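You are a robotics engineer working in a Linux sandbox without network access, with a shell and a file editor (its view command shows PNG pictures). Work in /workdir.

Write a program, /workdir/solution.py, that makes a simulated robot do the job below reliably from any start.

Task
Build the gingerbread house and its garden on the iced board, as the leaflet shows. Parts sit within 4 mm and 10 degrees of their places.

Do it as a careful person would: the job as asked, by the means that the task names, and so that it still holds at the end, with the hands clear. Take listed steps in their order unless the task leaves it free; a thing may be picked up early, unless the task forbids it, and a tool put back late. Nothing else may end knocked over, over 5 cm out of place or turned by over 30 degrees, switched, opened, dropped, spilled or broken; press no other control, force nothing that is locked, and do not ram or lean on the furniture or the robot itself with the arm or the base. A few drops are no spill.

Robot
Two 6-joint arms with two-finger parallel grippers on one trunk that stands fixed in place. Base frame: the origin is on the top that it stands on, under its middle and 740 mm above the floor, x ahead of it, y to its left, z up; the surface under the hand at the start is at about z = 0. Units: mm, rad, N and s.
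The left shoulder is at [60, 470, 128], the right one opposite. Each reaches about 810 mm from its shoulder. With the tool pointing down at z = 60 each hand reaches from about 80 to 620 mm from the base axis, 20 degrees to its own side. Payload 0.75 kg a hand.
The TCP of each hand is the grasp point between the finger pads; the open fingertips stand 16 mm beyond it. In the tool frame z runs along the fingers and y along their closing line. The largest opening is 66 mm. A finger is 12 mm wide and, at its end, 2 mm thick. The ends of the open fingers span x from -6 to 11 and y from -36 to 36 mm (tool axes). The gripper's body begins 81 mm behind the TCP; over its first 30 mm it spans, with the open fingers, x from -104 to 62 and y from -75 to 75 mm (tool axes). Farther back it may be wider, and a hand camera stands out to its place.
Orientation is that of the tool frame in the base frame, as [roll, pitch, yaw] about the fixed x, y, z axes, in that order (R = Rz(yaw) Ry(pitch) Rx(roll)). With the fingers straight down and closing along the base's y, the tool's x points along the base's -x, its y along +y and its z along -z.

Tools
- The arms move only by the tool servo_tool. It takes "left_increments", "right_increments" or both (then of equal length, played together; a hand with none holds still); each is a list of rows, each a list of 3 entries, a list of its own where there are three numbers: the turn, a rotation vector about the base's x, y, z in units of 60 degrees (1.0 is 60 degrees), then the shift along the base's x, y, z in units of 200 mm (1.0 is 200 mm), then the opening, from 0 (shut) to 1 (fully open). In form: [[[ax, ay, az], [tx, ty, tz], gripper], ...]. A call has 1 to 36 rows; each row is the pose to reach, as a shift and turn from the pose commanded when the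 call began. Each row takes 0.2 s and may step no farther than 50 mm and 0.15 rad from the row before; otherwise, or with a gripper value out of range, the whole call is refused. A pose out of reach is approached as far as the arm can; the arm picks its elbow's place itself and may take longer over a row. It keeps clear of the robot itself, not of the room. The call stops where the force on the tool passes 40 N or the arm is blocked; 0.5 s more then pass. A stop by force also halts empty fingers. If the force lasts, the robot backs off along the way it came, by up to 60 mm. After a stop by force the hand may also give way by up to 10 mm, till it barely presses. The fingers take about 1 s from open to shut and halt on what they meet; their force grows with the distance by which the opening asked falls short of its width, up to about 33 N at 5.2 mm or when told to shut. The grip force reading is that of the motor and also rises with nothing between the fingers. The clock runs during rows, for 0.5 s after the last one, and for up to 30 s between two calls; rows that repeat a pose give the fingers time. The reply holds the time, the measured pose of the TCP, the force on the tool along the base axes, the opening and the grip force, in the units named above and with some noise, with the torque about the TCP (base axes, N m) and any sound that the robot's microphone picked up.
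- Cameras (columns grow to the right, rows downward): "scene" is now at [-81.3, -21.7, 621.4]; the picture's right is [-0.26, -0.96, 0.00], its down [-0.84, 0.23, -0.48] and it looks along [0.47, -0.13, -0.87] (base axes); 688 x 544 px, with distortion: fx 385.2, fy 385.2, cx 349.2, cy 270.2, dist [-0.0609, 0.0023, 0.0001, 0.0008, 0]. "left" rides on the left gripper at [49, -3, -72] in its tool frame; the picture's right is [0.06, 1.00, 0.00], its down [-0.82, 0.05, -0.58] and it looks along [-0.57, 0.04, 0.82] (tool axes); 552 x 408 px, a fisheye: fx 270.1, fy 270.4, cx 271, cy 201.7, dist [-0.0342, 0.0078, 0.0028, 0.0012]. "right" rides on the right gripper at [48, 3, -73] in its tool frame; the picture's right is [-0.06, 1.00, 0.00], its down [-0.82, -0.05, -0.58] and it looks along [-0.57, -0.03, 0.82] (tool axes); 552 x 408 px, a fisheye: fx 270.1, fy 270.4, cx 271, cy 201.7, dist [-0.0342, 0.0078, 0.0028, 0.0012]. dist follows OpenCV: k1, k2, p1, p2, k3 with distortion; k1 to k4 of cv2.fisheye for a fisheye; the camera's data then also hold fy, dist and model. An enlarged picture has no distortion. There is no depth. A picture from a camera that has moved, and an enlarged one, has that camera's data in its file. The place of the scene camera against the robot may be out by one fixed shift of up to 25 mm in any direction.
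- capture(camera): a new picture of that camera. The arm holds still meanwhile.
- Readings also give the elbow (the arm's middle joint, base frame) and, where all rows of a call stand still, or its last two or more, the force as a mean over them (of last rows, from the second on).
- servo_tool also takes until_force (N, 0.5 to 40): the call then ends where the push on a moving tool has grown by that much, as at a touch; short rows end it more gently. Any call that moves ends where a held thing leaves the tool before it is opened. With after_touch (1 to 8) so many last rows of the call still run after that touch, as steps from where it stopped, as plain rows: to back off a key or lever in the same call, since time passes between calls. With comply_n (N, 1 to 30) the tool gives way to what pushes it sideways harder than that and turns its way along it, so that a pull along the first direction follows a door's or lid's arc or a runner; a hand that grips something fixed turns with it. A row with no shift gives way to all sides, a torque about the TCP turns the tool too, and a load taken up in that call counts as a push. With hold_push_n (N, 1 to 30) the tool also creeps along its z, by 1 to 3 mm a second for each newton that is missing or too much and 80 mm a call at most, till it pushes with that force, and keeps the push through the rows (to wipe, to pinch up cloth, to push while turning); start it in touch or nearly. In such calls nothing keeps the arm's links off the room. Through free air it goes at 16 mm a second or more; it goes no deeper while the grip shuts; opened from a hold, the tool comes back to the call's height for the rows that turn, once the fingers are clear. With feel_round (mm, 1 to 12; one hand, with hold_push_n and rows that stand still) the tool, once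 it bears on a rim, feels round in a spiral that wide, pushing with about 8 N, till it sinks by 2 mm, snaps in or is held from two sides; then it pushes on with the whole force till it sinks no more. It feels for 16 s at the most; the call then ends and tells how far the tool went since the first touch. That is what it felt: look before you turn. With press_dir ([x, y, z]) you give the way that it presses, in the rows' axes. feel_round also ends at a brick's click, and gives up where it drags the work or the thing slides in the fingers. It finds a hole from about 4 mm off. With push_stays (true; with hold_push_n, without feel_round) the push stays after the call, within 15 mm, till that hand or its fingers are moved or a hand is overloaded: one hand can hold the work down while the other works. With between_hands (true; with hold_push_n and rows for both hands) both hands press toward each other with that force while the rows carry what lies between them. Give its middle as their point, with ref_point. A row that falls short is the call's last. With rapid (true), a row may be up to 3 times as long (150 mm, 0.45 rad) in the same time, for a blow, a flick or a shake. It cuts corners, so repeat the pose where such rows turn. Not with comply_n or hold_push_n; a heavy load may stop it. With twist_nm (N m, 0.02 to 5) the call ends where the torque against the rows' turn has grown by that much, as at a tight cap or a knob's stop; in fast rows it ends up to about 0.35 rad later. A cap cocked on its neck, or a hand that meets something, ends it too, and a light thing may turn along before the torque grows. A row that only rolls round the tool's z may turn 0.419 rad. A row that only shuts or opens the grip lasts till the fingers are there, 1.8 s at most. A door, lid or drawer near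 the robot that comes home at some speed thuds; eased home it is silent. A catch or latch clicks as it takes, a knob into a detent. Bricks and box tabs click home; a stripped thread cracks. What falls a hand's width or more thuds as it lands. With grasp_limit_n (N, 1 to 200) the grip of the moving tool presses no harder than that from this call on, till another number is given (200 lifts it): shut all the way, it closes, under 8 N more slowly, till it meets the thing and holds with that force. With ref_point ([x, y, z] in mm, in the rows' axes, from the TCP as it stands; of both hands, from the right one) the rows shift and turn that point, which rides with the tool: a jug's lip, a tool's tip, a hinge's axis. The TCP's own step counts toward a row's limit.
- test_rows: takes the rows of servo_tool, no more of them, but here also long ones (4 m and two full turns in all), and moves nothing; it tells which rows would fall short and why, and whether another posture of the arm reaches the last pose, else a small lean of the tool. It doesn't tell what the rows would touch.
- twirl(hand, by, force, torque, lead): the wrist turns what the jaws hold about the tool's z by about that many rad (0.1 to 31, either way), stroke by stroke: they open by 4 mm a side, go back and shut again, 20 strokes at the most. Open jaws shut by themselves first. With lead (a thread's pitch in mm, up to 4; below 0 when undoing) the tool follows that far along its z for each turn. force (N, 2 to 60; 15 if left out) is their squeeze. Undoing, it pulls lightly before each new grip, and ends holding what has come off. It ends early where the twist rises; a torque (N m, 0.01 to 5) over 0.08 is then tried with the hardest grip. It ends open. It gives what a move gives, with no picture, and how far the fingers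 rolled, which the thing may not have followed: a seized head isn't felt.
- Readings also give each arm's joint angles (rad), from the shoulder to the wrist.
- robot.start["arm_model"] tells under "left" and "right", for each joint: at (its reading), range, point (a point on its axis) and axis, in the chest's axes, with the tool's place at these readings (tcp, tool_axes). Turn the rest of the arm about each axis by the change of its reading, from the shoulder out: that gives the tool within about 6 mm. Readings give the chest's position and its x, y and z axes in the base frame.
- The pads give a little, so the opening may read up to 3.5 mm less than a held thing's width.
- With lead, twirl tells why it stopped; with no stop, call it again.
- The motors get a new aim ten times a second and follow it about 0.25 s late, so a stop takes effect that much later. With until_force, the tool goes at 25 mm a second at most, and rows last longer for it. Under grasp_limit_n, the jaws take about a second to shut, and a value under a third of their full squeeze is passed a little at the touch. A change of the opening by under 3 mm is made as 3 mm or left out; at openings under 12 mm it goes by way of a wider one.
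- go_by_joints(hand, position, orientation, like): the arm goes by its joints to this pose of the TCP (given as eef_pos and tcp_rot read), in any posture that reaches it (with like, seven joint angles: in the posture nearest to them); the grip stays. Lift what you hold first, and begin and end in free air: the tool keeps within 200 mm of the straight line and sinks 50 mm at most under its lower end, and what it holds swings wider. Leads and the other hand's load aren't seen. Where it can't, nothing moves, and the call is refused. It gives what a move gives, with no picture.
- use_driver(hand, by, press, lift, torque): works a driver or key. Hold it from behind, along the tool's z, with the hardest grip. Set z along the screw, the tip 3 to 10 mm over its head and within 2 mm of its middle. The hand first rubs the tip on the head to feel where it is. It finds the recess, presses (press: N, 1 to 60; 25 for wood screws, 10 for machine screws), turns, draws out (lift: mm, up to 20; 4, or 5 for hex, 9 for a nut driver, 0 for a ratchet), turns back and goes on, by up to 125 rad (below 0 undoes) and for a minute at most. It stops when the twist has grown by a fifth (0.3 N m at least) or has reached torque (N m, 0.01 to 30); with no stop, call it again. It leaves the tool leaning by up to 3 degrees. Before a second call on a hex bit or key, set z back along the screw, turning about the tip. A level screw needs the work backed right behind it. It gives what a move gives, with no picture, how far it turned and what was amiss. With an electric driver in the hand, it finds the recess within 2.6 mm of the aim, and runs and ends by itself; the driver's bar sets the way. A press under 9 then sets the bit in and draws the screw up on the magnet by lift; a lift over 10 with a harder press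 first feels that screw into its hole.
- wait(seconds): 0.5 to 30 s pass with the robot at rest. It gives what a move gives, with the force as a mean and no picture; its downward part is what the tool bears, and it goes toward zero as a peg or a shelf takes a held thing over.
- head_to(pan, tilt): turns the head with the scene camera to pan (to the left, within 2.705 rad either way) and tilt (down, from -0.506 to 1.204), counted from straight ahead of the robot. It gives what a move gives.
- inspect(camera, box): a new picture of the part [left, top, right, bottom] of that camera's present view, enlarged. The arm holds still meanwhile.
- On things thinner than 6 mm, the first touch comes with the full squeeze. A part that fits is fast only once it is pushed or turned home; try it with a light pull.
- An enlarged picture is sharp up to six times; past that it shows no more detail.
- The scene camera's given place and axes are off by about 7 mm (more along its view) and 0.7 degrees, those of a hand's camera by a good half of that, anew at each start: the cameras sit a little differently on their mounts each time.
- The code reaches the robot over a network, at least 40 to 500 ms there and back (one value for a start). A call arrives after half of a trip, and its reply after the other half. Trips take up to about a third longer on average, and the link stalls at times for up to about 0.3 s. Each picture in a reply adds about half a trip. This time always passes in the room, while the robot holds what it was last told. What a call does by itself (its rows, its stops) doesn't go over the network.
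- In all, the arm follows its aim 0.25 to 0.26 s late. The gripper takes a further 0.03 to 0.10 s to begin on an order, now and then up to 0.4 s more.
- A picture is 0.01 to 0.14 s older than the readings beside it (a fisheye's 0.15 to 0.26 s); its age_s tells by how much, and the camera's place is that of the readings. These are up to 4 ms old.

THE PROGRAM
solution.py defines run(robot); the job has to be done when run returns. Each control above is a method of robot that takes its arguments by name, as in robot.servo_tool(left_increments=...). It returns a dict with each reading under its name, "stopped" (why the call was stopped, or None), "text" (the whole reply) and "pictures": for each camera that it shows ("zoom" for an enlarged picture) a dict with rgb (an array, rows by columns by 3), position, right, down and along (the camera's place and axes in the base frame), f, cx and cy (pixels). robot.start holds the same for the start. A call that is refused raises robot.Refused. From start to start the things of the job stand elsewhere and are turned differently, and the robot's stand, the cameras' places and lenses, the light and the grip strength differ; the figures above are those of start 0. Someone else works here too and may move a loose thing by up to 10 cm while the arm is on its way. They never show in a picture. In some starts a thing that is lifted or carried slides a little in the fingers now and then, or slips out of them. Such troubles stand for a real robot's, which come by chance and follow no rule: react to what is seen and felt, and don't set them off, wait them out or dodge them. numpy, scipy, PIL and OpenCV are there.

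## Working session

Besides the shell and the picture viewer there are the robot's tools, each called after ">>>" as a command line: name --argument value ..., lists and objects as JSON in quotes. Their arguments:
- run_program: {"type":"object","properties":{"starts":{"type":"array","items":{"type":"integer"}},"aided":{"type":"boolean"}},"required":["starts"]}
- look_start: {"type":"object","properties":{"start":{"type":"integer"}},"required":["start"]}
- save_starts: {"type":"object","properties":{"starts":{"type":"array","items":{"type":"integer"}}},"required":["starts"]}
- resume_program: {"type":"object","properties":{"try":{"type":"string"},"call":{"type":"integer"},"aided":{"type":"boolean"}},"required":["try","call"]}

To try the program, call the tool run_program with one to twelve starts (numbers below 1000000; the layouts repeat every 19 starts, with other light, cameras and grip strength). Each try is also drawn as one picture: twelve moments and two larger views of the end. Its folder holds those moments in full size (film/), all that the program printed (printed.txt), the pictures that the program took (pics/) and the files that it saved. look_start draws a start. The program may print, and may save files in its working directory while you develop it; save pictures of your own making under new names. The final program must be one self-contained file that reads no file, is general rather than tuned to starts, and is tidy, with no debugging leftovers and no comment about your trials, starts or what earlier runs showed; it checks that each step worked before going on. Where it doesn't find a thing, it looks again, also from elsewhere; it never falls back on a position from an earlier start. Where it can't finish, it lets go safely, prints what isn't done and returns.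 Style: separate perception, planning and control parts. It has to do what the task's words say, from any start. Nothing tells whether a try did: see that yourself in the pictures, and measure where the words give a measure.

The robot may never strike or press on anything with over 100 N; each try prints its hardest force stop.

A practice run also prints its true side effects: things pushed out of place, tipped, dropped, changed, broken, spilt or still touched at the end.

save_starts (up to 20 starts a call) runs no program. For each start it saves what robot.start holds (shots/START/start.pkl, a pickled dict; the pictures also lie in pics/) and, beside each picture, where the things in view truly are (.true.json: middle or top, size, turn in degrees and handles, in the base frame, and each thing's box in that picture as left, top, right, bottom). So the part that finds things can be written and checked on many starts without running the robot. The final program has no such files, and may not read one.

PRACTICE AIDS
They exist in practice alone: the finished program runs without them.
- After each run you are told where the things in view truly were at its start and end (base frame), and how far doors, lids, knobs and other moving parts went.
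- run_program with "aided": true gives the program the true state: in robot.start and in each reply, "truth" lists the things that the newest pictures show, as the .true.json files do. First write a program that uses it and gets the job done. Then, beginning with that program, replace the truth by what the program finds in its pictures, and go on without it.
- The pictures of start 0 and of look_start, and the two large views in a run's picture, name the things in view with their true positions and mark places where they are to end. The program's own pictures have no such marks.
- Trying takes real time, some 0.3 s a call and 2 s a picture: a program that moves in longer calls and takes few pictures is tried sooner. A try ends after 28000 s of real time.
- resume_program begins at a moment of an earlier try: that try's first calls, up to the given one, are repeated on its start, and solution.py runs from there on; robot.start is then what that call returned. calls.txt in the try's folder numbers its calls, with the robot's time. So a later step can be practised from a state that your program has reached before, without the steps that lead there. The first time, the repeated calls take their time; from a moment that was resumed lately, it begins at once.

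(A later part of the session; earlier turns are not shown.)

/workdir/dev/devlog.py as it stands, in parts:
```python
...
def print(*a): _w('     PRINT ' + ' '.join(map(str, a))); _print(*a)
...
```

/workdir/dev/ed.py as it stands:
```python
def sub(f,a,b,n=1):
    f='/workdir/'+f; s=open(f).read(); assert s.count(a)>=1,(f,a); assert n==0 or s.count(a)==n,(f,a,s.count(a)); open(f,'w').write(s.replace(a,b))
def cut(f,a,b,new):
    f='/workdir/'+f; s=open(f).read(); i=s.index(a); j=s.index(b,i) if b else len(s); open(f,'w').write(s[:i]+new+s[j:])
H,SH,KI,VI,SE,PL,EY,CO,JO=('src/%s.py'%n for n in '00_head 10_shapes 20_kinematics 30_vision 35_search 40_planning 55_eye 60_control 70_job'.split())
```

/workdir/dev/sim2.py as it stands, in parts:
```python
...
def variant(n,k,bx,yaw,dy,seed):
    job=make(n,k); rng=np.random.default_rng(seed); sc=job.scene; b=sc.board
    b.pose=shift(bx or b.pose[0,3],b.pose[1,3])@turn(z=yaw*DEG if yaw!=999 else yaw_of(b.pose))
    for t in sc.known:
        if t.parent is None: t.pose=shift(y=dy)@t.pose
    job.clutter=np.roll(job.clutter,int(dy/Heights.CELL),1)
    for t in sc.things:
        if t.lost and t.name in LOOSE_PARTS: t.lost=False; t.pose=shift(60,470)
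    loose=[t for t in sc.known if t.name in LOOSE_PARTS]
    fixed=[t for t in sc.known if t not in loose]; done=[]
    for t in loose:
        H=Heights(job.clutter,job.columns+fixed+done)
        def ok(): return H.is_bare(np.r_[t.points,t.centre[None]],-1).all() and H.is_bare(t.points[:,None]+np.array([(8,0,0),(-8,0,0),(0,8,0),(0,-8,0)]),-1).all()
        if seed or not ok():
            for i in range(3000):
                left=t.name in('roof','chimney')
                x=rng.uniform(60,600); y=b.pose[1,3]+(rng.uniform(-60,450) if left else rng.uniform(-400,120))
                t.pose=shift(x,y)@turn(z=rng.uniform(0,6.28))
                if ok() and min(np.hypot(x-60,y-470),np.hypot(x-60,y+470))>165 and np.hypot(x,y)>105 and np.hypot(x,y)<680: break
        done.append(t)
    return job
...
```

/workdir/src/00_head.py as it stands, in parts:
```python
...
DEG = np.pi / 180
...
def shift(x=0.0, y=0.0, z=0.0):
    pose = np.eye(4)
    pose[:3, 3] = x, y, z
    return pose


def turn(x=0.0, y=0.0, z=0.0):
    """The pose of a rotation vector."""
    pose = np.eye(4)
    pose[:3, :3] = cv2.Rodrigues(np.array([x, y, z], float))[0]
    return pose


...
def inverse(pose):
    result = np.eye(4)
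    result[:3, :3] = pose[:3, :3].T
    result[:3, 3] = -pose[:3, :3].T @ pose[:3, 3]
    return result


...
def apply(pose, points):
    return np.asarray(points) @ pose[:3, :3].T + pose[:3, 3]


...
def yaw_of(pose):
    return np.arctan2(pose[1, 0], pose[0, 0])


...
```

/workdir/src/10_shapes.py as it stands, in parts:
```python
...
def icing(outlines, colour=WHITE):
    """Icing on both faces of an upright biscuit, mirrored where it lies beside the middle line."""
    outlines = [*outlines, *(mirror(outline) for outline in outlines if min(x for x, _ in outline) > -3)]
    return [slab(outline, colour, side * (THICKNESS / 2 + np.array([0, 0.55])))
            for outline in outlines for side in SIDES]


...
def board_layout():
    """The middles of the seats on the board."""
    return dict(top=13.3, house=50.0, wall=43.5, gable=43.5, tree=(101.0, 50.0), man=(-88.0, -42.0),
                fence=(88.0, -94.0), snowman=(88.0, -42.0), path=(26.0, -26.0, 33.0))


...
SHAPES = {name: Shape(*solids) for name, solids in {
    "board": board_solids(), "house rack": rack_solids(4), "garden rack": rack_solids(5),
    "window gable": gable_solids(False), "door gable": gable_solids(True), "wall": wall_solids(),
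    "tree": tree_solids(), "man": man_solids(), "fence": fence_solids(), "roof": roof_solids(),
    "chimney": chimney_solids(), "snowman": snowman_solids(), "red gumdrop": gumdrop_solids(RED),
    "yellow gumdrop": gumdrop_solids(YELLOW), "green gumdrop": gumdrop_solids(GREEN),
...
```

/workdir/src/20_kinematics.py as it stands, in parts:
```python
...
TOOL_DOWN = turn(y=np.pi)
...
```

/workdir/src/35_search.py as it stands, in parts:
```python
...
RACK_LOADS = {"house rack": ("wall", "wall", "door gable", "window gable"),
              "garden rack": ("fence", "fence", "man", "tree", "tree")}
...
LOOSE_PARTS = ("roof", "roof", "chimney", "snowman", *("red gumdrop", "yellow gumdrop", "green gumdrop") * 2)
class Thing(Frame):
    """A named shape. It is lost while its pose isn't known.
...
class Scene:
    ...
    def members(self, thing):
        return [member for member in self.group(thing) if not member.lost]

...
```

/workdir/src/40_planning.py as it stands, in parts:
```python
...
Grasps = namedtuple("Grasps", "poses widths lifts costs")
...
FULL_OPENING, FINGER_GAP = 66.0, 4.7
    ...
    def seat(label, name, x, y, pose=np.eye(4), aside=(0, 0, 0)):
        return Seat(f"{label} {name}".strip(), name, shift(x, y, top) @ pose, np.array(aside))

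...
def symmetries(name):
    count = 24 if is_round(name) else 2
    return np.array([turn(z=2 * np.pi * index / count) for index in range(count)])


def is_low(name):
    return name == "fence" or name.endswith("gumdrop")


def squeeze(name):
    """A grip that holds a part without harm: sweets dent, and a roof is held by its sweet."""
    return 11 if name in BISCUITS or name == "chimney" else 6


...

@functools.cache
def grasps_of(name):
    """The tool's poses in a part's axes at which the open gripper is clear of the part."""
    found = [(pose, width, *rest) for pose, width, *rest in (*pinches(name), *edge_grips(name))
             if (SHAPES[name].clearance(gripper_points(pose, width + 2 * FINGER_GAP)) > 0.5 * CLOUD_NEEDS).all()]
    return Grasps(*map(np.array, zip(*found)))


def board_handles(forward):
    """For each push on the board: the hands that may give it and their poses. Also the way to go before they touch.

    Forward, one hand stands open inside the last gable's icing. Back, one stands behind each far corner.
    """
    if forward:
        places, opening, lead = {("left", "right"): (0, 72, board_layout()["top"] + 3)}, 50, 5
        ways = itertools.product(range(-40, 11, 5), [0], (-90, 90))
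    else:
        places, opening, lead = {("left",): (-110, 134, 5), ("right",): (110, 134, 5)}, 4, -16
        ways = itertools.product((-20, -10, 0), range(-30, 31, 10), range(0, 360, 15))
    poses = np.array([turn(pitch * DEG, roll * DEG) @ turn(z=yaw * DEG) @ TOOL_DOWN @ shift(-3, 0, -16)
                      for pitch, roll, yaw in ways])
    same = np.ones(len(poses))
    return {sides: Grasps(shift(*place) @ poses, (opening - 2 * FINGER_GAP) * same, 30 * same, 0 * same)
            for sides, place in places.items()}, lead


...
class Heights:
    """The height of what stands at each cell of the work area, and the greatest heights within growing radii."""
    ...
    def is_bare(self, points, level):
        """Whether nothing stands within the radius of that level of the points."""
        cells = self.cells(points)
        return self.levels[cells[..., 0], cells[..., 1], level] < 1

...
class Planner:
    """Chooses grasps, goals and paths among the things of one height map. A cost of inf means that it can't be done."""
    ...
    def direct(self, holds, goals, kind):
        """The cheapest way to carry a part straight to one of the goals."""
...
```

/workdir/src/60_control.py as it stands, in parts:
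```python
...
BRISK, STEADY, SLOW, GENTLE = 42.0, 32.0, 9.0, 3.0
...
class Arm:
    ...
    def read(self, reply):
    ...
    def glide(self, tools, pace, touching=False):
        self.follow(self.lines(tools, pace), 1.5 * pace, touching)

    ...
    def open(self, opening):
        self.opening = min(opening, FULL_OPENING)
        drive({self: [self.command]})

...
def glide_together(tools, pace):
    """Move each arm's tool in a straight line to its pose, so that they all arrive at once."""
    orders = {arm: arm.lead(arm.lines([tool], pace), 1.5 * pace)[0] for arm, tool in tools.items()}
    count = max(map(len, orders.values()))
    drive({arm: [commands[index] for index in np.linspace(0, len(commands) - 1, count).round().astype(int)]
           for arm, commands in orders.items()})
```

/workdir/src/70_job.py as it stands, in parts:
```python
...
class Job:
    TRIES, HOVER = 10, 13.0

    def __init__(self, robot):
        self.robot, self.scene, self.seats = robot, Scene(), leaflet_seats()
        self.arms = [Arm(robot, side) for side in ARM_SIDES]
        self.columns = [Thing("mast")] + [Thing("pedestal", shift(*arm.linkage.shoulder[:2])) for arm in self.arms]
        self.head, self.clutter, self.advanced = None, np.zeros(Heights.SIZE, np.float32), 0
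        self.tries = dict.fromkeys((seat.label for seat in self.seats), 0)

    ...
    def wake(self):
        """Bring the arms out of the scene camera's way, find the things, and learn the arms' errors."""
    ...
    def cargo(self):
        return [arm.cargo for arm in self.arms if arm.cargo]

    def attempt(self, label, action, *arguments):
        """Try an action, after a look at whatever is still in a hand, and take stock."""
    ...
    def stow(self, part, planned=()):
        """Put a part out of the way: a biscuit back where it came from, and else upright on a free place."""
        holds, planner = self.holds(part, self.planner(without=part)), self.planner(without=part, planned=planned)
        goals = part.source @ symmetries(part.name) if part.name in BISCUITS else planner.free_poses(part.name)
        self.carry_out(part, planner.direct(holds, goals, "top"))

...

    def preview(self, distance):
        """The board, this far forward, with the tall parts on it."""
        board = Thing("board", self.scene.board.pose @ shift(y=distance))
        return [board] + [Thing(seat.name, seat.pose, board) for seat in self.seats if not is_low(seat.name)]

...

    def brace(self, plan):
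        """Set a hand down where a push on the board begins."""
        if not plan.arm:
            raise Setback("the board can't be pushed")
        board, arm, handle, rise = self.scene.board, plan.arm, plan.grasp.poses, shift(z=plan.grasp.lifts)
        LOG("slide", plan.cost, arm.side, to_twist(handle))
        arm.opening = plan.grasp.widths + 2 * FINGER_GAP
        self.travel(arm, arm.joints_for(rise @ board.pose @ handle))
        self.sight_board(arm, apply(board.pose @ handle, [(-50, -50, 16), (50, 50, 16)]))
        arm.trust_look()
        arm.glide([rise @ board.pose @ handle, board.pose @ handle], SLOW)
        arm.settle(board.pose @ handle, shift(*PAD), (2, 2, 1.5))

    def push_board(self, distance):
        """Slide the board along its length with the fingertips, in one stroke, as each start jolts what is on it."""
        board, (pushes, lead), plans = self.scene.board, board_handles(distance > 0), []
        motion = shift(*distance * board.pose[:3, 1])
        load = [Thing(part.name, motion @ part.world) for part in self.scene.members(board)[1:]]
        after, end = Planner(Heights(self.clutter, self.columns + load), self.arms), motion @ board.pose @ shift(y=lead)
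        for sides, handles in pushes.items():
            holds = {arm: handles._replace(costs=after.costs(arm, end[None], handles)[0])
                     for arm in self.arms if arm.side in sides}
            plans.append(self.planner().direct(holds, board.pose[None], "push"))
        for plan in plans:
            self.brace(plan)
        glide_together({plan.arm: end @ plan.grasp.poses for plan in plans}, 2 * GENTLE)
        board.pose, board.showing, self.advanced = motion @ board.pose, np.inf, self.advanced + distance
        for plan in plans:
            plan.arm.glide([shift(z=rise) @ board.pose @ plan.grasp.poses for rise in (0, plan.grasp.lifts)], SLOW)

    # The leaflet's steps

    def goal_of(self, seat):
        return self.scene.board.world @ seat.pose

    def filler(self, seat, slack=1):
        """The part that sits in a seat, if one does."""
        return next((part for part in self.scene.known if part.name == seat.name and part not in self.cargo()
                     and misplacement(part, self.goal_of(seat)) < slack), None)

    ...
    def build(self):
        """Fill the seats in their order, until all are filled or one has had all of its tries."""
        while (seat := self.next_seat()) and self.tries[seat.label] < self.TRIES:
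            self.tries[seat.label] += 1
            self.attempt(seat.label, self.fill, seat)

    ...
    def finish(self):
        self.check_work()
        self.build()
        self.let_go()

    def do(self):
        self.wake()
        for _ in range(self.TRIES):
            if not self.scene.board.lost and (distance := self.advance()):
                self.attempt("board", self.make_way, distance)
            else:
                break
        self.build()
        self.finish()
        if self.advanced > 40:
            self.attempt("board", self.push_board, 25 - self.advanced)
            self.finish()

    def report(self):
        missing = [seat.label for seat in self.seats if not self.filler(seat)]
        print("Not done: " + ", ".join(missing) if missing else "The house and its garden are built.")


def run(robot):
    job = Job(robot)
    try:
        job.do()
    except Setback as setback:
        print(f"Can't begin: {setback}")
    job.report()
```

```bash
cd /workdir; python - <<'EOF'
exec(open('/workdir/dev/ed.py').read())
cut(PL,'def is_low(name):','def squeeze(name)','')
cut(PL,'def board_handles(forward):','@functools.cache\ndef skin','''class Slide:
    """A slide of the board along the side that points most nearly ahead: from the robot or, below 0, towards it.

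    way is the frame in the board's axes whose y is the slide's direction; across and along are half sizes in it.
    """

    def __init__(self, start, distance):
        self.start, self.length, self.sign = start, abs(distance), np.sign(distance)
        self.way = turn(z=-(round(yaw_of(start) / (np.pi / 2)) + self.sign) * np.pi / 2)
        self.across, self.along = np.abs(self.way[:2, :2]) @ SHAPES["board"].high[:2]

    def end(self, beyond=0):
        """The board's pose after the slide, or this much farther on."""
        return self.start @ shift(*(self.length + beyond) * self.way[:3, 1])

    def front(self):
        """Points on the board's leading edge after the slide."""
        return apply(self.end() @ self.way, [(x, self.along, 0) for x in np.linspace(-self.across, self.across, 45)])

    def meets(self, points):
        """Whether any of the points is in the board's way or close ahead of its end."""
        across, along, _ = apply(inverse(self.start @ self.way), points).T
        return ((np.abs(across) < self.across + 8) & (along > 0) & (along < self.along + self.length + 45)).any()

    def handles(self, bare):
        """For each push: the hands that may give it and their poses on the board. Also the way to go before they touch.

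        On a bare board one hand stands open inside the leading gable's icing. Else one stands behind each rear corner.
        """
        house, top = board_layout()["house"] * self.way[1, 1], board_layout()["top"]
        if bare and abs(house) > 1:
            places, opening, lead = {("left", "right"): (0, house + 22, top + 3)}, 50, 5
            ways = itertools.product(range(-40, 11, 5), [0], (-90, 90))
        else:
            left, rear = self.sign * (22 - self.across), -self.along - 19
            places, opening, lead = {("left",): (left, rear, 5), ("right",): (-left, rear, 5)}, 4, 16
            ways = itertools.product((0, 10, 20), range(-30, 31, 10), range(0, 360, 15))
        poses = np.array([turn(pitch * DEG, roll * DEG) @ turn(z=yaw * DEG) @ TOOL_DOWN @ shift(-3, 0, -16)
                          for pitch, roll, yaw in ways])
        same = np.ones(len(poses))
        return {sides: Grasps(self.way @ shift(*place) @ poses, (opening - 2 * FINGER_GAP) * same, 30 * same, 0 * same)
                for sides, place in places.items()}, lead


''')
cut(JO,'    def preview(self, distance):','    def brace(self, plan)','''    def preview(self, pose):
        """The board in a pose, and the parts on it in their order."""
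        board = Thing("board", pose)
        return [board] + [Thing(seat.name, seat.pose, board) for seat in self.seats]

    def awkwardness(self, pose):
        """The greatest cost of reaching a seat among the parts that come before it, with the board in this pose."""
        planned, costs = self.preview(pose), []
        for index, part in enumerate(planned[1:], 1):
            planner = Planner(Heights(self.clutter, self.columns + planned[:index]), self.arms)
            costs.append(planner.direct(dict.fromkeys(self.arms, grasps_of(part.name)),
                                        part.world @ symmetries(part.name)[:2], "seat").cost)
        return max(costs)

    def advance(self):
        """How far the board has to slide, short of all but loose parts, for all of its seats to be in reach."""
        pose, racks = self.scene.board.pose, [thing for thing in self.scene.known if thing.name in RACK_LOADS]
        obstacles, least, best = Heights(self.clutter, self.columns + racks), self.awkwardness(pose), 0
        for sign in (1, -1) if least > 2.5 else ():
            for distance in sign * np.arange(20, 181, 20):
                slide = Slide(pose, distance)
                if least < 0.9 or not obstacles.is_bare(slide.front(), 1).all():
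                    break
                if (cost := self.awkwardness(slide.end())) < least:
                    least, best = cost, distance
        LOG("advance", least, best)
        return best

    def make_way(self, slide):
        """Clear a part out of the board's way or, with none left there, push the board."""
        ahead = [part for part in self.scene.known if part.name in LOOSE_PARTS and slide.meets(part.points)]
        if parts := self.cargo() or ahead:
            self.stow(parts[0], self.preview(slide.end()) + [Thing("board", slide.end(60))])
        else:
            self.push_board(slide)

''')
cut(JO,'    def push_board(self, distance):','    # The leaflet','''    def push_board(self, slide):
        """Slide the board with the fingertips, in one stroke, as each start jolts what is on it."""
        board, parts, plans = self.scene.board, self.scene.members(self.scene.board)[1:], []
        pushes, lead = slide.handles(bare=not parts)
        load = [Thing(part.name, slide.end() @ part.pose) for part in parts]
        after, end = Planner(Heights(self.clutter, self.columns + load), self.arms), slide.end(lead)
        for sides, handles in pushes.items():
            holds = {arm: handles._replace(costs=after.costs(arm, end[None], handles)[0])
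                     for arm in self.arms if arm.side in sides}
            plans.append(self.planner().direct(holds, board.pose[None], "push"))
        for plan in plans:
            self.brace(plan)
        glide_together({plan.arm: end @ plan.grasp.poses for plan in plans}, 2 * GENTLE)
        board.pose, board.showing = slide.end(), np.inf
        for plan in plans:
            plan.arm.glide([shift(z=rise) @ board.pose @ plan.grasp.poses for rise in (0, plan.grasp.lifts)], SLOW)

    def move_board(self, action, distance):
        """Try an action towards a slide, and keep count of how far the board is seen to have gone."""
        start = self.scene.board.pose
        self.attempt("board", action, Slide(start, distance))
        self.advanced += self.scene.board.pose[0, 3] - start[0, 3]

''')
cut(JO,'    def do(self):','def run(robot)','''    def do(self):
        board = self.scene.board
        self.wake()
        for _ in range(self.TRIES):
            if board.lost or not (distance := self.advance()):
                break
            self.move_board(self.make_way, distance)
        self.build()
        self.finish()
        for _ in range(3):
            if abs(self.advanced) > self.STRAY and not board.lost:
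                self.move_board(self.push_board, 25 * np.sign(self.advanced) - self.advanced)
                self.finish()

    def report(self):
        missing = [seat.label for seat in self.seats if not self.filler(seat)]
        missing += ["the board's return to its place"] * bool(abs(self.advanced) > self.STRAY)
        print("Not done: " + ", ".join(missing) if missing else "The house and its garden are built.")


''')
sub(JO,"TRIES, HOVER = 10, 13.0","TRIES, HOVER, STRAY = 10, 13.0, 44.0")
EOF
cd dev; cat > aw.py <<'EOF'
from sim2 import *
def aw(spec):
    n,k,bx,yaw,dy,seed=map(int,spec.split(':')); job=variant(n,k,bx,yaw,dy,seed); t0=time.time()
    planned=job.preview(job.scene.board.pose); cs=[]
    for index, part in enumerate(planned[1:], 1):
        planner = Planner(Heights(job.clutter, job.columns + planned[:index]), job.arms)
        cs.append(planner.direct(dict.fromkeys(job.arms, grasps_of(part.name)), part.world @ symmetries(part.name)[:2], "seat").cost)
    print(spec,'%.0fs'%(time.time()-t0),' '.join('%.1f'%c for c in cs),flush=True)
if __name__=='__main__':
    with mp.Pool(2) as p: p.map(aw,sys.argv[1:],1)
EOF
export OMP_NUM_THREADS=1 OPENBLAS_NUM_THREADS=1; L=""; k=0; for r in 1 2; do for n in $(seq 0 18); do k=$((k+1)); L="$L $n:$k:0:999:0:0"; done; done; python aw.py $L 0:3:0:999:0:0 0:4:0:999:0:0 0:5:0:999:0:0 0:6:0:999:0:0 14:3:0:999:0:0 14:4:0:999:0:0 14:5:0:999:0:0| sort -n
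```

```text
0:1:0:999:0:0 4s 0.0 0.0 0.0 0.0 0.0 0.0 0.0 0.0 0.0 0.0 0.0 0.2 0.2 0.1 0.1 0.0 0.0 0.0 0.0
0:20:0:999:0:0 2s 0.0 0.0 0.0 0.0 0.0 0.0 0.0 0.0 0.0 0.0 0.0 0.2 0.2 0.1 0.1 0.0 0.0 0.0 0.0
0:3:0:999:0:0 2s 0.0 0.0 0.0 0.0 0.0 0.0 0.0 0.0 0.0 0.0 0.0 0.2 0.2 0.1 0.1 0.0 0.0 0.0 0.0
0:4:0:999:0:0 2s 0.0 0.0 0.0 0.0 0.0 0.0 0.0 0.0 0.0 0.0 0.0 0.2 0.2 0.1 0.1 0.0 0.0 0.0 0.0
0:5:0:999:0:0 2s 0.0 0.0 0.0 0.0 0.0 0.0 0.0 0.0 0.0 0.0 0.0 0.2 0.2 0.1 0.1 0.0 0.0 0.0 0.0
0:6:0:999:0:0 2s 0.0 0.0 0.0 0.0 0.0 0.0 0.0 0.0 0.0 0.0 0.0 0.2 0.2 0.1 0.1 0.0 0.0 0.0 0.0
1:21:0:999:0:0 2s 0.1 0.1 0.0 0.0 0.0 0.0 0.1 0.0 0.0 0.0 0.0 0.2 0.2 0.1 0.1 0.0 0.0 0.0 0.0
1:2:0:999:0:0 4s 0.1 0.1 0.0 0.0 0.0 0.0 0.1 0.0 0.0 0.0 0.0 0.2 0.2 0.1 0.1 0.0 0.0 0.0 0.0
2:22:0:999:0:0 2s 0.0 0.0 0.0 0.0 0.0 0.0 0.0 0.0 0.0 0.1 0.8 inf inf inf 1.2 inf 1.2 3.0 1.3
2:3:0:999:0:0 2s 0.0 0.0 0.0 0.0 0.0 0.0 0.0 0.0 0.0 0.1 0.8 inf inf inf 1.2 inf 1.2 3.0 1.3
3:23:0:999:0:0 2s 0.1 0.1 0.0 0.0 0.0 0.0 0.1 0.0 0.0 0.0 0.0 0.2 0.2 0.1 0.1 0.0 0.0 0.0 0.0
3:4:0:999:0:0 2s 0.1 0.1 0.0 0.0 0.0 0.0 0.1 0.0 0.0 0.0 0.0 0.2 0.2 0.1 0.1 0.0 0.0 0.0 0.0
4:24:0:999:0:0 2s 0.1 0.0 0.0 0.0 0.0 0.0 0.0 0.0 0.0 0.0 0.0 0.4 0.2 0.1 0.1 0.0 0.0 0.0 0.0
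4:5:0:999:0:0 2s 0.1 0.0 0.0 0.0 0.0 0.0 0.0 0.0 0.0 0.0 0.0 0.4 0.2 0.1 0.1 0.0 0.0 0.0 0.0
5:25:0:999:0:0 2s 0.0 0.0 0.0 0.0 0.0 0.0 0.0 0.0 0.0 0.0 0.0 0.2 0.2 0.1 0.1 0.0 0.0 0.0 0.0
5:6:0:999:0:0 2s 0.0 0.0 0.0 0.0 0.0 0.0 0.0 0.0 0.0 0.0 0.0 0.2 0.2 0.1 0.1 0.0 0.0 0.0 0.0
6:26:0:999:0:0 2s 0.1 0.0 0.0 0.0 0.0 0.0 0.1 0.0 0.0 0.0 0.0 0.2 0.2 0.1 0.1 0.0 0.0 0.0 0.0
6:7:0:999:0:0 2s 0.1 0.0 0.0 0.0 0.0 0.0 0.1 0.0 0.0 0.0 0.0 0.2 0.2 0.1 0.1 0.0 0.0 0.0 0.0
7:27:0:999:0:0 2s 0.1 0.0 0.0 0.0 0.0 0.0 0.1 0.0 0.0 0.0 0.0 0.4 0.3 0.1 0.1 0.0 0.0 0.0 0.0
7:8:0:999:0:0 2s 0.1 0.0 0.0 0.0 0.0 0.0 0.1 0.0 0.0 0.0 0.0 0.4 0.3 0.1 0.1 0.0 0.0 0.0 0.0
8:28:0:999:0:0 2s 0.1 0.0 0.0 0.0 0.0 0.0 0.0 0.0 0.0 0.0 0.0 0.3 0.2 0.1 0.1 0.0 0.0 0.0 0.0
8:9:0:999:0:0 2s 0.1 0.0 0.0 0.0 0.0 0.0 0.0 0.0 0.0 0.0 0.0 0.2 0.2 0.1 0.1 0.0 0.0 0.0 0.0
9:10:0:999:0:0 2s 0.0 0.0 0.0 0.0 0.0 0.0 0.0 0.0 0.0 0.1 0.2 inf inf inf inf inf 1.5 2.8 1.5
9:29:0:999:0:0 2s 0.0 0.0 0.0 0.0 0.0 0.0 0.0 0.0 0.0 0.1 0.4 inf inf inf 1.5 inf 1.4 3.1 1.4
10:11:0:999:0:0 2s 0.1 0.1 0.0 0.0 0.0 0.0 0.1 0.0 0.0 0.0 0.0 0.2 0.2 0.1 0.1 0.0 0.0 0.0 0.0
10:30:0:999:0:0 2s 0.1 0.1 0.0 0.0 0.0 0.0 0.1 0.0 0.0 0.0 0.0 0.2 0.2 0.1 0.1 0.0 0.0 0.0 0.0
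11:12:0:999:0:0 2s 0.1 0.0 0.0 0.0 0.0 0.0 0.0 0.0 0.0 0.0 0.0 0.2 0.2 0.1 0.1 0.0 0.0 0.0 0.0
11:31:0:999:0:0 2s 0.1 0.0 0.0 0.0 0.0 0.0 0.0 0.0 0.0 0.0 0.0 0.2 0.2 0.1 0.1 0.0 0.0 0.0 0.0
12:13:0:999:0:0 2s 0.1 0.1 0.0 0.0 0.0 0.0 0.1 0.0 0.0 0.0 0.0 0.2 0.2 0.1 0.1 0.0 0.0 0.0 0.0
12:32:0:999:0:0 2s 0.1 0.1 0.0 0.0 0.0 0.0 0.1 0.0 0.0 0.0 0.0 0.2 0.2 0.1 0.1 0.0 0.0 0.0 0.0
13:14:0:999:0:0 2s 0.0 0.0 0.0 0.0 0.0 0.0 0.0 0.0 0.0 0.0 0.0 0.2 0.2 0.1 0.1 0.0 0.0 0.0 0.0
13:33:0:999:0:0 2s 0.0 0.0 0.0 0.0 0.0 0.0 0.0 0.0 0.0 0.0 0.0 0.2 0.2 0.1 0.1 0.0 0.0 0.0 0.0
14:15:0:999:0:0 2s 0.0 0.0 0.0 0.0 0.0 0.0 0.0 0.0 0.0 0.0 0.0 0.7 0.3 0.1 0.1 0.0 0.0 0.1 0.0
14:34:0:999:0:0 2s 0.0 0.0 0.0 0.0 0.0 0.0 0.0 0.0 0.0 0.0 0.0 0.6 0.3 0.1 0.1 0.0 0.0 0.0 0.0
14:3:0:999:0:0 2s 0.0 0.0 0.0 0.0 0.0 0.0 0.0 0.0 0.0 0.0 0.0 0.6 0.3 0.1 0.1 0.0 0.0 0.0 0.0
14:4:0:999:0:0 2s 0.0 0.0 0.0 0.0 0.0 0.0 0.0 0.0 0.0 0.0 0.0 0.7 0.3 0.1 0.1 0.0 0.0 0.1 0.0
14:5:0:999:0:0 2s 0.0 0.0 0.0 0.0 0.0 0.0 0.0 0.0 0.0 0.0 0.0 0.8 0.4 0.1 0.1 0.0 0.0 0.1 0.0
15:16:0:999:0:0 2s 0.0 0.0 0.0 0.0 0.0 0.0 0.0 0.0 0.0 0.0 0.0 0.2 0.2 0.1 0.1 0.0 0.0 0.0 0.0
15:35:0:999:0:0 2s 0.0 0.0 0.0 0.0 0.0 0.0 0.0 0.0 0.0 0.0 0.0 0.2 0.2 0.1 0.1 0.0 0.0 0.0 0.0
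16:17:0:999:0:0 2s 0.0 0.0 0.0 0.0 0.0 0.0 0.0 0.0 0.0 0.0 0.0 0.2 0.2 0.1 0.1 0.0 0.0 0.0 0.0
16:36:0:999:0:0 2s 0.0 0.0 0.0 0.0 0.0 0.0 0.0 0.0 0.0 0.0 0.0 0.2 0.2 0.1 0.1 0.0 0.0 0.0 0.0
17:18:0:999:0:0 2s 0.1 0.0 0.0 0.0 0.0 0.0 0.1 0.0 0.0 0.0 0.0 0.4 0.2 0.1 0.1 0.0 0.0 0.0 0.0
17:37:0:999:0:0 2s 0.1 0.0 0.0 0.0 0.0 0.0 0.1 0.0 0.0 0.0 0.0 0.4 0.2 0.1 0.1 0.0 0.0 0.0 0.0
18:19:0:999:0:0 2s 0.1 0.0 0.0 0.0 0.0 0.0 0.0 0.0 0.0 0.0 0.0 0.2 0.2 0.1 0.1 0.0 0.0 0.0 0.0
18:38:0:999:0:0 2s 0.1 0.0 0.0 0.0 0.0 0.0 0.0 0.0 0.0 0.0 0.0 0.4 0.2 0.1 0.1 0.0 0.0 0.0 0.0
```

```bash
cd /workdir/dev; python - <<'EOF'
s=open('sim2.py').read()
s=s.replace("np.hypot(x,y)>105","np.hypot(x,y)>135")
open('sim2.py','w').write(s)
EOF
export OMP_NUM_THREADS=1 OPENBLAS_NUM_THREADS=1; time timeout 575 python sim2.py 2:3:0:999:0:0 9:4:0:999:0:0 1:1:398:90:0:0 3:2:390:91:0:0 4:3:357:91:0:0 5:4:390:93:0:0 6:5:376:94:0:0 7:6:368:87:0:0 8:7:368:89:0:0 10:8:405:91:0:0 11:9:382:90:0:0 12:10:392:90:0:0 13:11:372:90:0:0 14:12:312:93:0:0 15:13:387:96:0:0 16:14:369:90:0:0 17:15:365:90:0:0 18:16:364:90:0:0  0:18:380:87:0:0 2:19:230:87:0:0 9:20:215:90:0:0 9:1:200:90:0:0 13:3:200:90:0:0 2:2:200:90:0:0 2:5:194:87:0:0 7:1:205:90:0:0 11:1:205:90:0:0 14:1:190:90:0:0 | cut -c1-200
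```

```text
9:4:0:999:0:0 x209>234 54s slide(0.4 right) slide(0.0 left) slide(0.0 right) 
2:3:0:999:0:0 x194>219 69s slide(0.4 right) gg:R2.1 slide(0.2 left) slide(0.0 right) 
1:1:398:90:0:0 x398>373 71s slide(0.4 right) slide(0.6 left) slide(0.0 right) 
3:2:390:91:0:0 x390>365 79s slide(0.4 right) w:R2.2 slide(0.5 left) slide(0.0 right) 
4:3:357:91:0:0 x357>332 46s slide(0.5 right) slide(0.6 left) slide(0.0 right) 
5:4:390:93:0:0 x390>365 63s slide(0.4 right) w:R1.9 slide(0.5 left) slide(0.0 right) 
6:5:376:94:0:0 x376>351 79s slide(0.4 right) slide(0.3 left) slide(0.0 right) 
7:6:368:87:0:0 x368>343 45s slide(0.5 left) rg:R2.0 slide(0.0 left) slide(0.3 right) 
10:8:405:91:0:0 x405>285 59s slide(0.5 right) [b 't be pushed] 
8:7:368:89:0:0 x368>343 73s slide(0.5 right) slide(0.6 left) slide(0.2 right) 
11:9:382:90:0:0 x382>382 23s rg:L3.0 gg:R2.3 f:L2.0 
13:11:372:90:0:0 x372>372 22s rg:L2.0 gg:R2.3 
14:12:312:93:0:0 x312>312 20s  
12:10:392:90:0:0 x392>367 72s slide(0.4 right) slide(0.0 left) slide(0.0 right) 
16:14:369:90:0:0 x369>369 22s rg:Rt4.6 
15:13:387:96:0:0 x387>362 54s slide(0.4 right) slide(0.8 left) slide(0.0 right) 
17:15:365:90:0:0 x365>340 53s slide(0.5 right) slide(0.3 left) slide(0.1 right) 
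0:18:380:87:0:0 x380>380 19s rg:R9.4 
18:16:364:90:0:0 x364>339 62s slide(0.3 right) slide(0.4 left) slide(0.0 right) 
2:19:230:87:0:0 x230>230 18s gg:R2.2 
9:20:215:90:0:0 x215>215 26s wg:Lh4.1 [wg  no free way] wg:Lh4.1 [wg  no free way] wg:Lh4.6 wg:R2.6 t:Rh3.5 
9:1:200:90:0:0 x200>240 32s slide(0.9 right) wg:L3.3 
13:3:200:90:0:0 x200>240 35s slide(0.9 left) 
2:2:200:90:0:0 x200>220 24s slide(0.6 right) gg:R2.3 
real	9m35.018s
user	0m0.440s
sys	0m0.055s
```

```bash
cd /workdir; ls; wc -l src/*.py; cmp solution.py final_v1.py && echo same; diff -r src src_bak8 | head -400
```

```text
build.sh
dev
final_v1.py
lg.sh
mont.py
pics
runs
shots
show.py
solution.py
src
src_bak1
src_bak2
src_bak3
src_bak4
src_bak5
src_bak6
src_bak7
src_bak8
start0
v
   134 src/00_head.py
   224 src/10_shapes.py
   143 src/20_kinematics.py
   334 src/30_vision.py
   366 src/35_search.py
   429 src/40_planning.py
    38 src/55_eye.py
   210 src/60_control.py
   537 src/70_job.py
  2415 total
same
diff -r src/40_planning.py src_bak8/40_planning.py
45a46,49
> def is_low(name):
>     return name == "fence" or name.endswith("gumdrop")
> 
> 
151,152c155,156
< class Slide:
<     """A slide of the board along the side that points most nearly ahead: from the robot or, below 0, towards it.
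---
> def board_handles(forward):
>     """For each push on the board: the hands that may give it and their poses. Also the way to go before they touch.
154c158
<     way is the frame in the board's axes whose y is the slide's direction; across and along are half sizes in it.
---
>     Forward, one hand stands open inside the last gable's icing. Back, one stands behind each far corner.
156,192c160,170
< 
<     def __init__(self, start, distance):
<         self.start, self.length, self.sign = start, abs(distance), np.sign(distance)
<         self.way = turn(z=-(round(yaw_of(start) / (np.pi / 2)) + self.sign) * np.pi / 2)
<         self.across, self.along = np.abs(self.way[:2, :2]) @ SHAPES["board"].high[:2]
< 
<     def end(self, beyond=0):
<         """The board's pose after the slide, or this much farther on."""
<         return self.start @ shift(*(self.length + beyond) * self.way[:3, 1])
< 
<     def front(self):
<         """Points on the board's leading edge after the slide."""
<         return apply(self.end() @ self.way, [(x, self.along, 0) for x in np.linspace(-self.across, self.across, 45)])
< 
<     def meets(self, points):
<         """Whether any of the points is in the board's way or close ahead of its end."""
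<         across, along, _ = apply(inverse(self.start @ self.way), points).T
<         return ((np.abs(across) < self.across + 8) & (along > 0) & (along < self.along + self.length + 45)).any()
< 
<     def handles(self, bare):
<         """For each push: the hands that may give it and their poses on the board. Also the way to go before they touch.
< 
<         On a bare board one hand stands open inside the leading gable's icing. Else one stands behind each rear corner.
<         """
<         house, top = board_layout()["house"] * self.way[1, 1], board_layout()["top"]
<         if bare and abs(house) > 1:
<             places, opening, lead = {("left", "right"): (0, house + 22, top + 3)}, 50, 5
<             ways = itertools.product(range(-40, 11, 5), [0], (-90, 90))
<         else:
<             left, rear = self.sign * (22 - self.across), -self.along - 19
<             places, opening, lead = {("left",): (left, rear, 5), ("right",): (-left, rear, 5)}, 4, 16
<             ways = itertools.product((0, 10, 20), range(-30, 31, 10), range(0, 360, 15))
<         poses = np.array([turn(pitch * DEG, roll * DEG) @ turn(z=yaw * DEG) @ TOOL_DOWN @ shift(-3, 0, -16)
<                           for pitch, roll, yaw in ways])
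<         same = np.ones(len(poses))
<         return {sides: Grasps(self.way @ shift(*place) @ poses, (opening - 2 * FINGER_GAP) * same, 30 * same, 0 * same)
<                 for sides, place in places.items()}, lead
---
>     if forward:
>         places, opening, lead = {("left", "right"): (0, 72, board_layout()["top"] + 3)}, 50, 5
>         ways = itertools.product(range(-40, 11, 5), [0], (-90, 90))
>     else:
>         places, opening, lead = {("left",): (-110, 134, 5), ("right",): (110, 134, 5)}, 4, -16
>         ways = itertools.product((-20, -10, 0), range(-30, 31, 10), range(0, 360, 15))
>     poses = np.array([turn(pitch * DEG, roll * DEG) @ turn(z=yaw * DEG) @ TOOL_DOWN @ shift(-3, 0, -16)
>                       for pitch, roll, yaw in ways])
>     same = np.ones(len(poses))
>     return {sides: Grasps(shift(*place) @ poses, (opening - 2 * FINGER_GAP) * same, 30 * same, 0 * same)
>             for sides, place in places.items()}, lead
diff -r src/70_job.py src_bak8/70_job.py
16c16
<     TRIES, HOVER, STRAY = 10, 13.0, 44.0
---
>     TRIES, HOVER = 10, 13.0
364,376c364,375
<     def preview(self, pose):
<         """The board in a pose, and the parts on it in their order."""
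<         board = Thing("board", pose)
<         return [board] + [Thing(seat.name, seat.pose, board) for seat in self.seats]
< 
<     def awkwardness(self, pose):
<         """The greatest cost of reaching a seat among the parts that come before it, with the board in this pose."""
<         planned, costs = self.preview(pose), []
<         for index, part in enumerate(planned[1:], 1):
<             planner = Planner(Heights(self.clutter, self.columns + planned[:index]), self.arms)
<             costs.append(planner.direct(dict.fromkeys(self.arms, grasps_of(part.name)),
<                                         part.world @ symmetries(part.name)[:2], "seat").cost)
<         return max(costs)
---
>     def preview(self, distance):
>         """The board, this far forward, with the tall parts on it."""
>         board = Thing("board", self.scene.board.pose @ shift(y=distance))
>         return [board] + [Thing(seat.name, seat.pose, board) for seat in self.seats if not is_low(seat.name)]
> 
>     def awkwardness(self, distance):
>         """The greatest cost of reaching a low seat beside the house, with the board this far forward."""
>         planned = self.preview(distance)
>         planner = Planner(Heights(self.clutter, self.columns + planned), self.arms)
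>         return max(planner.direct({arm: grasps_of(seat.name) for arm in self.arms},
>                                   planned[0].pose @ seat.pose @ symmetries(seat.name)[:2], "seat").cost
>                    for seat in self.seats if is_low(seat.name))
379,385c378,384
<         """How far the board has to slide, short of all but loose parts, for all of its seats to be in reach."""
<         pose, racks = self.scene.board.pose, [thing for thing in self.scene.known if thing.name in RACK_LOADS]
<         obstacles, least, best = Heights(self.clutter, self.columns + racks), self.awkwardness(pose), 0
<         for sign in (1, -1) if least > 2.5 else ():
<             for distance in sign * np.arange(20, 181, 20):
<                 slide = Slide(pose, distance)
<                 if least < 0.9 or not obstacles.is_bare(slide.front(), 1).all():
---
>         """How far the board has to go forward, short of racks and clutter, for all of its seats to be in reach."""
>         best = self.awkwardness(0), 0
>         if best[0] > 2.5:
>             racks = Heights(self.clutter, [thing for thing in self.scene.known if thing.name in RACK_LOADS])
>             for distance in range(20, 181, 20):
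>                 lead = apply(self.scene.board.pose, [(x, 115 + distance, 0) for x in np.linspace(-132, 132, 45)])
>                 if best[0] < 0.9 or not racks.is_bare(lead, 1).all():
387,390c386,387
<                 if (cost := self.awkwardness(slide.end())) < least:
<                     least, best = cost, distance
<         LOG("advance", least, best)
<         return best
---
>                 best = min(best, (self.awkwardness(distance), distance))
>         return best[1]
392c389
<     def make_way(self, slide):
---
>     def make_way(self, distance):
394,396c391,397
<         ahead = [part for part in self.scene.known if part.name in LOOSE_PARTS and slide.meets(part.points)]
<         if parts := self.cargo() or ahead:
<             self.stow(parts[0], self.preview(slide.end()) + [Thing("board", slide.end(60))])
---
>         def is_ahead(part):
>             across, along, _ = apply(inverse(self.scene.board.pose), part.points).T
>             return ((np.abs(across) < 140) & (along > 0) & (along < distance + 160)).any()
> 
>         ahead = self.cargo() or [part for part in self.scene.known if part.name in LOOSE_PARTS and is_ahead(part)]
>         if ahead:
>             self.stow(ahead[0], self.preview(distance) + self.preview(distance + 60)[:1])
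398c399
<             self.push_board(slide)
---
>             self.push_board(distance)
413,418c414,419
<     def push_board(self, slide):
<         """Slide the board with the fingertips, in one stroke, as each start jolts what is on it."""
<         board, parts, plans = self.scene.board, self.scene.members(self.scene.board)[1:], []
<         pushes, lead = slide.handles(bare=not parts)
<         load = [Thing(part.name, slide.end() @ part.pose) for part in parts]
<         after, end = Planner(Heights(self.clutter, self.columns + load), self.arms), slide.end(lead)
---
>     def push_board(self, distance):
>         """Slide the board along its length with the fingertips, in one stroke, as each start jolts what is on it."""
>         board, (pushes, lead), plans = self.scene.board, board_handles(distance > 0), []
>         motion = shift(*distance * board.pose[:3, 1])
>         load = [Thing(part.name, motion @ part.world) for part in self.scene.members(board)[1:]]
>         after, end = Planner(Heights(self.clutter, self.columns + load), self.arms), motion @ board.pose @ shift(y=lead)
426c427
<         board.pose, board.showing = slide.end(), np.inf
---
>         board.pose, board.showing, self.advanced = motion @ board.pose, np.inf, self.advanced + distance
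430,435d430
<     def move_board(self, action, distance):
<         """Try an action towards a slide, and keep count of how far the board is seen to have gone."""
<         start = self.scene.board.pose
<         self.attempt("board", action, Slide(start, distance))
<         self.advanced += self.scene.board.pose[0, 3] - start[0, 3]
< 
512d506
<         board = self.scene.board
515c509,511
<             if board.lost or not (distance := self.advance()):
---
>             if not self.scene.board.lost and (distance := self.advance()):
>                 self.attempt("board", self.make_way, distance)
>             else:
517d512
<             self.move_board(self.make_way, distance)
520,523c515,517
<         for _ in range(3):
<             if abs(self.advanced) > self.STRAY and not board.lost:
<                 self.move_board(self.push_board, 25 * np.sign(self.advanced) - self.advanced)
<                 self.finish()
---
>         if self.advanced > 40:
>             self.attempt("board", self.push_board, 25 - self.advanced)
>             self.finish()
527d520
<         missing += ["the board's return to its place"] * bool(abs(self.advanced) > self.STRAY)
```

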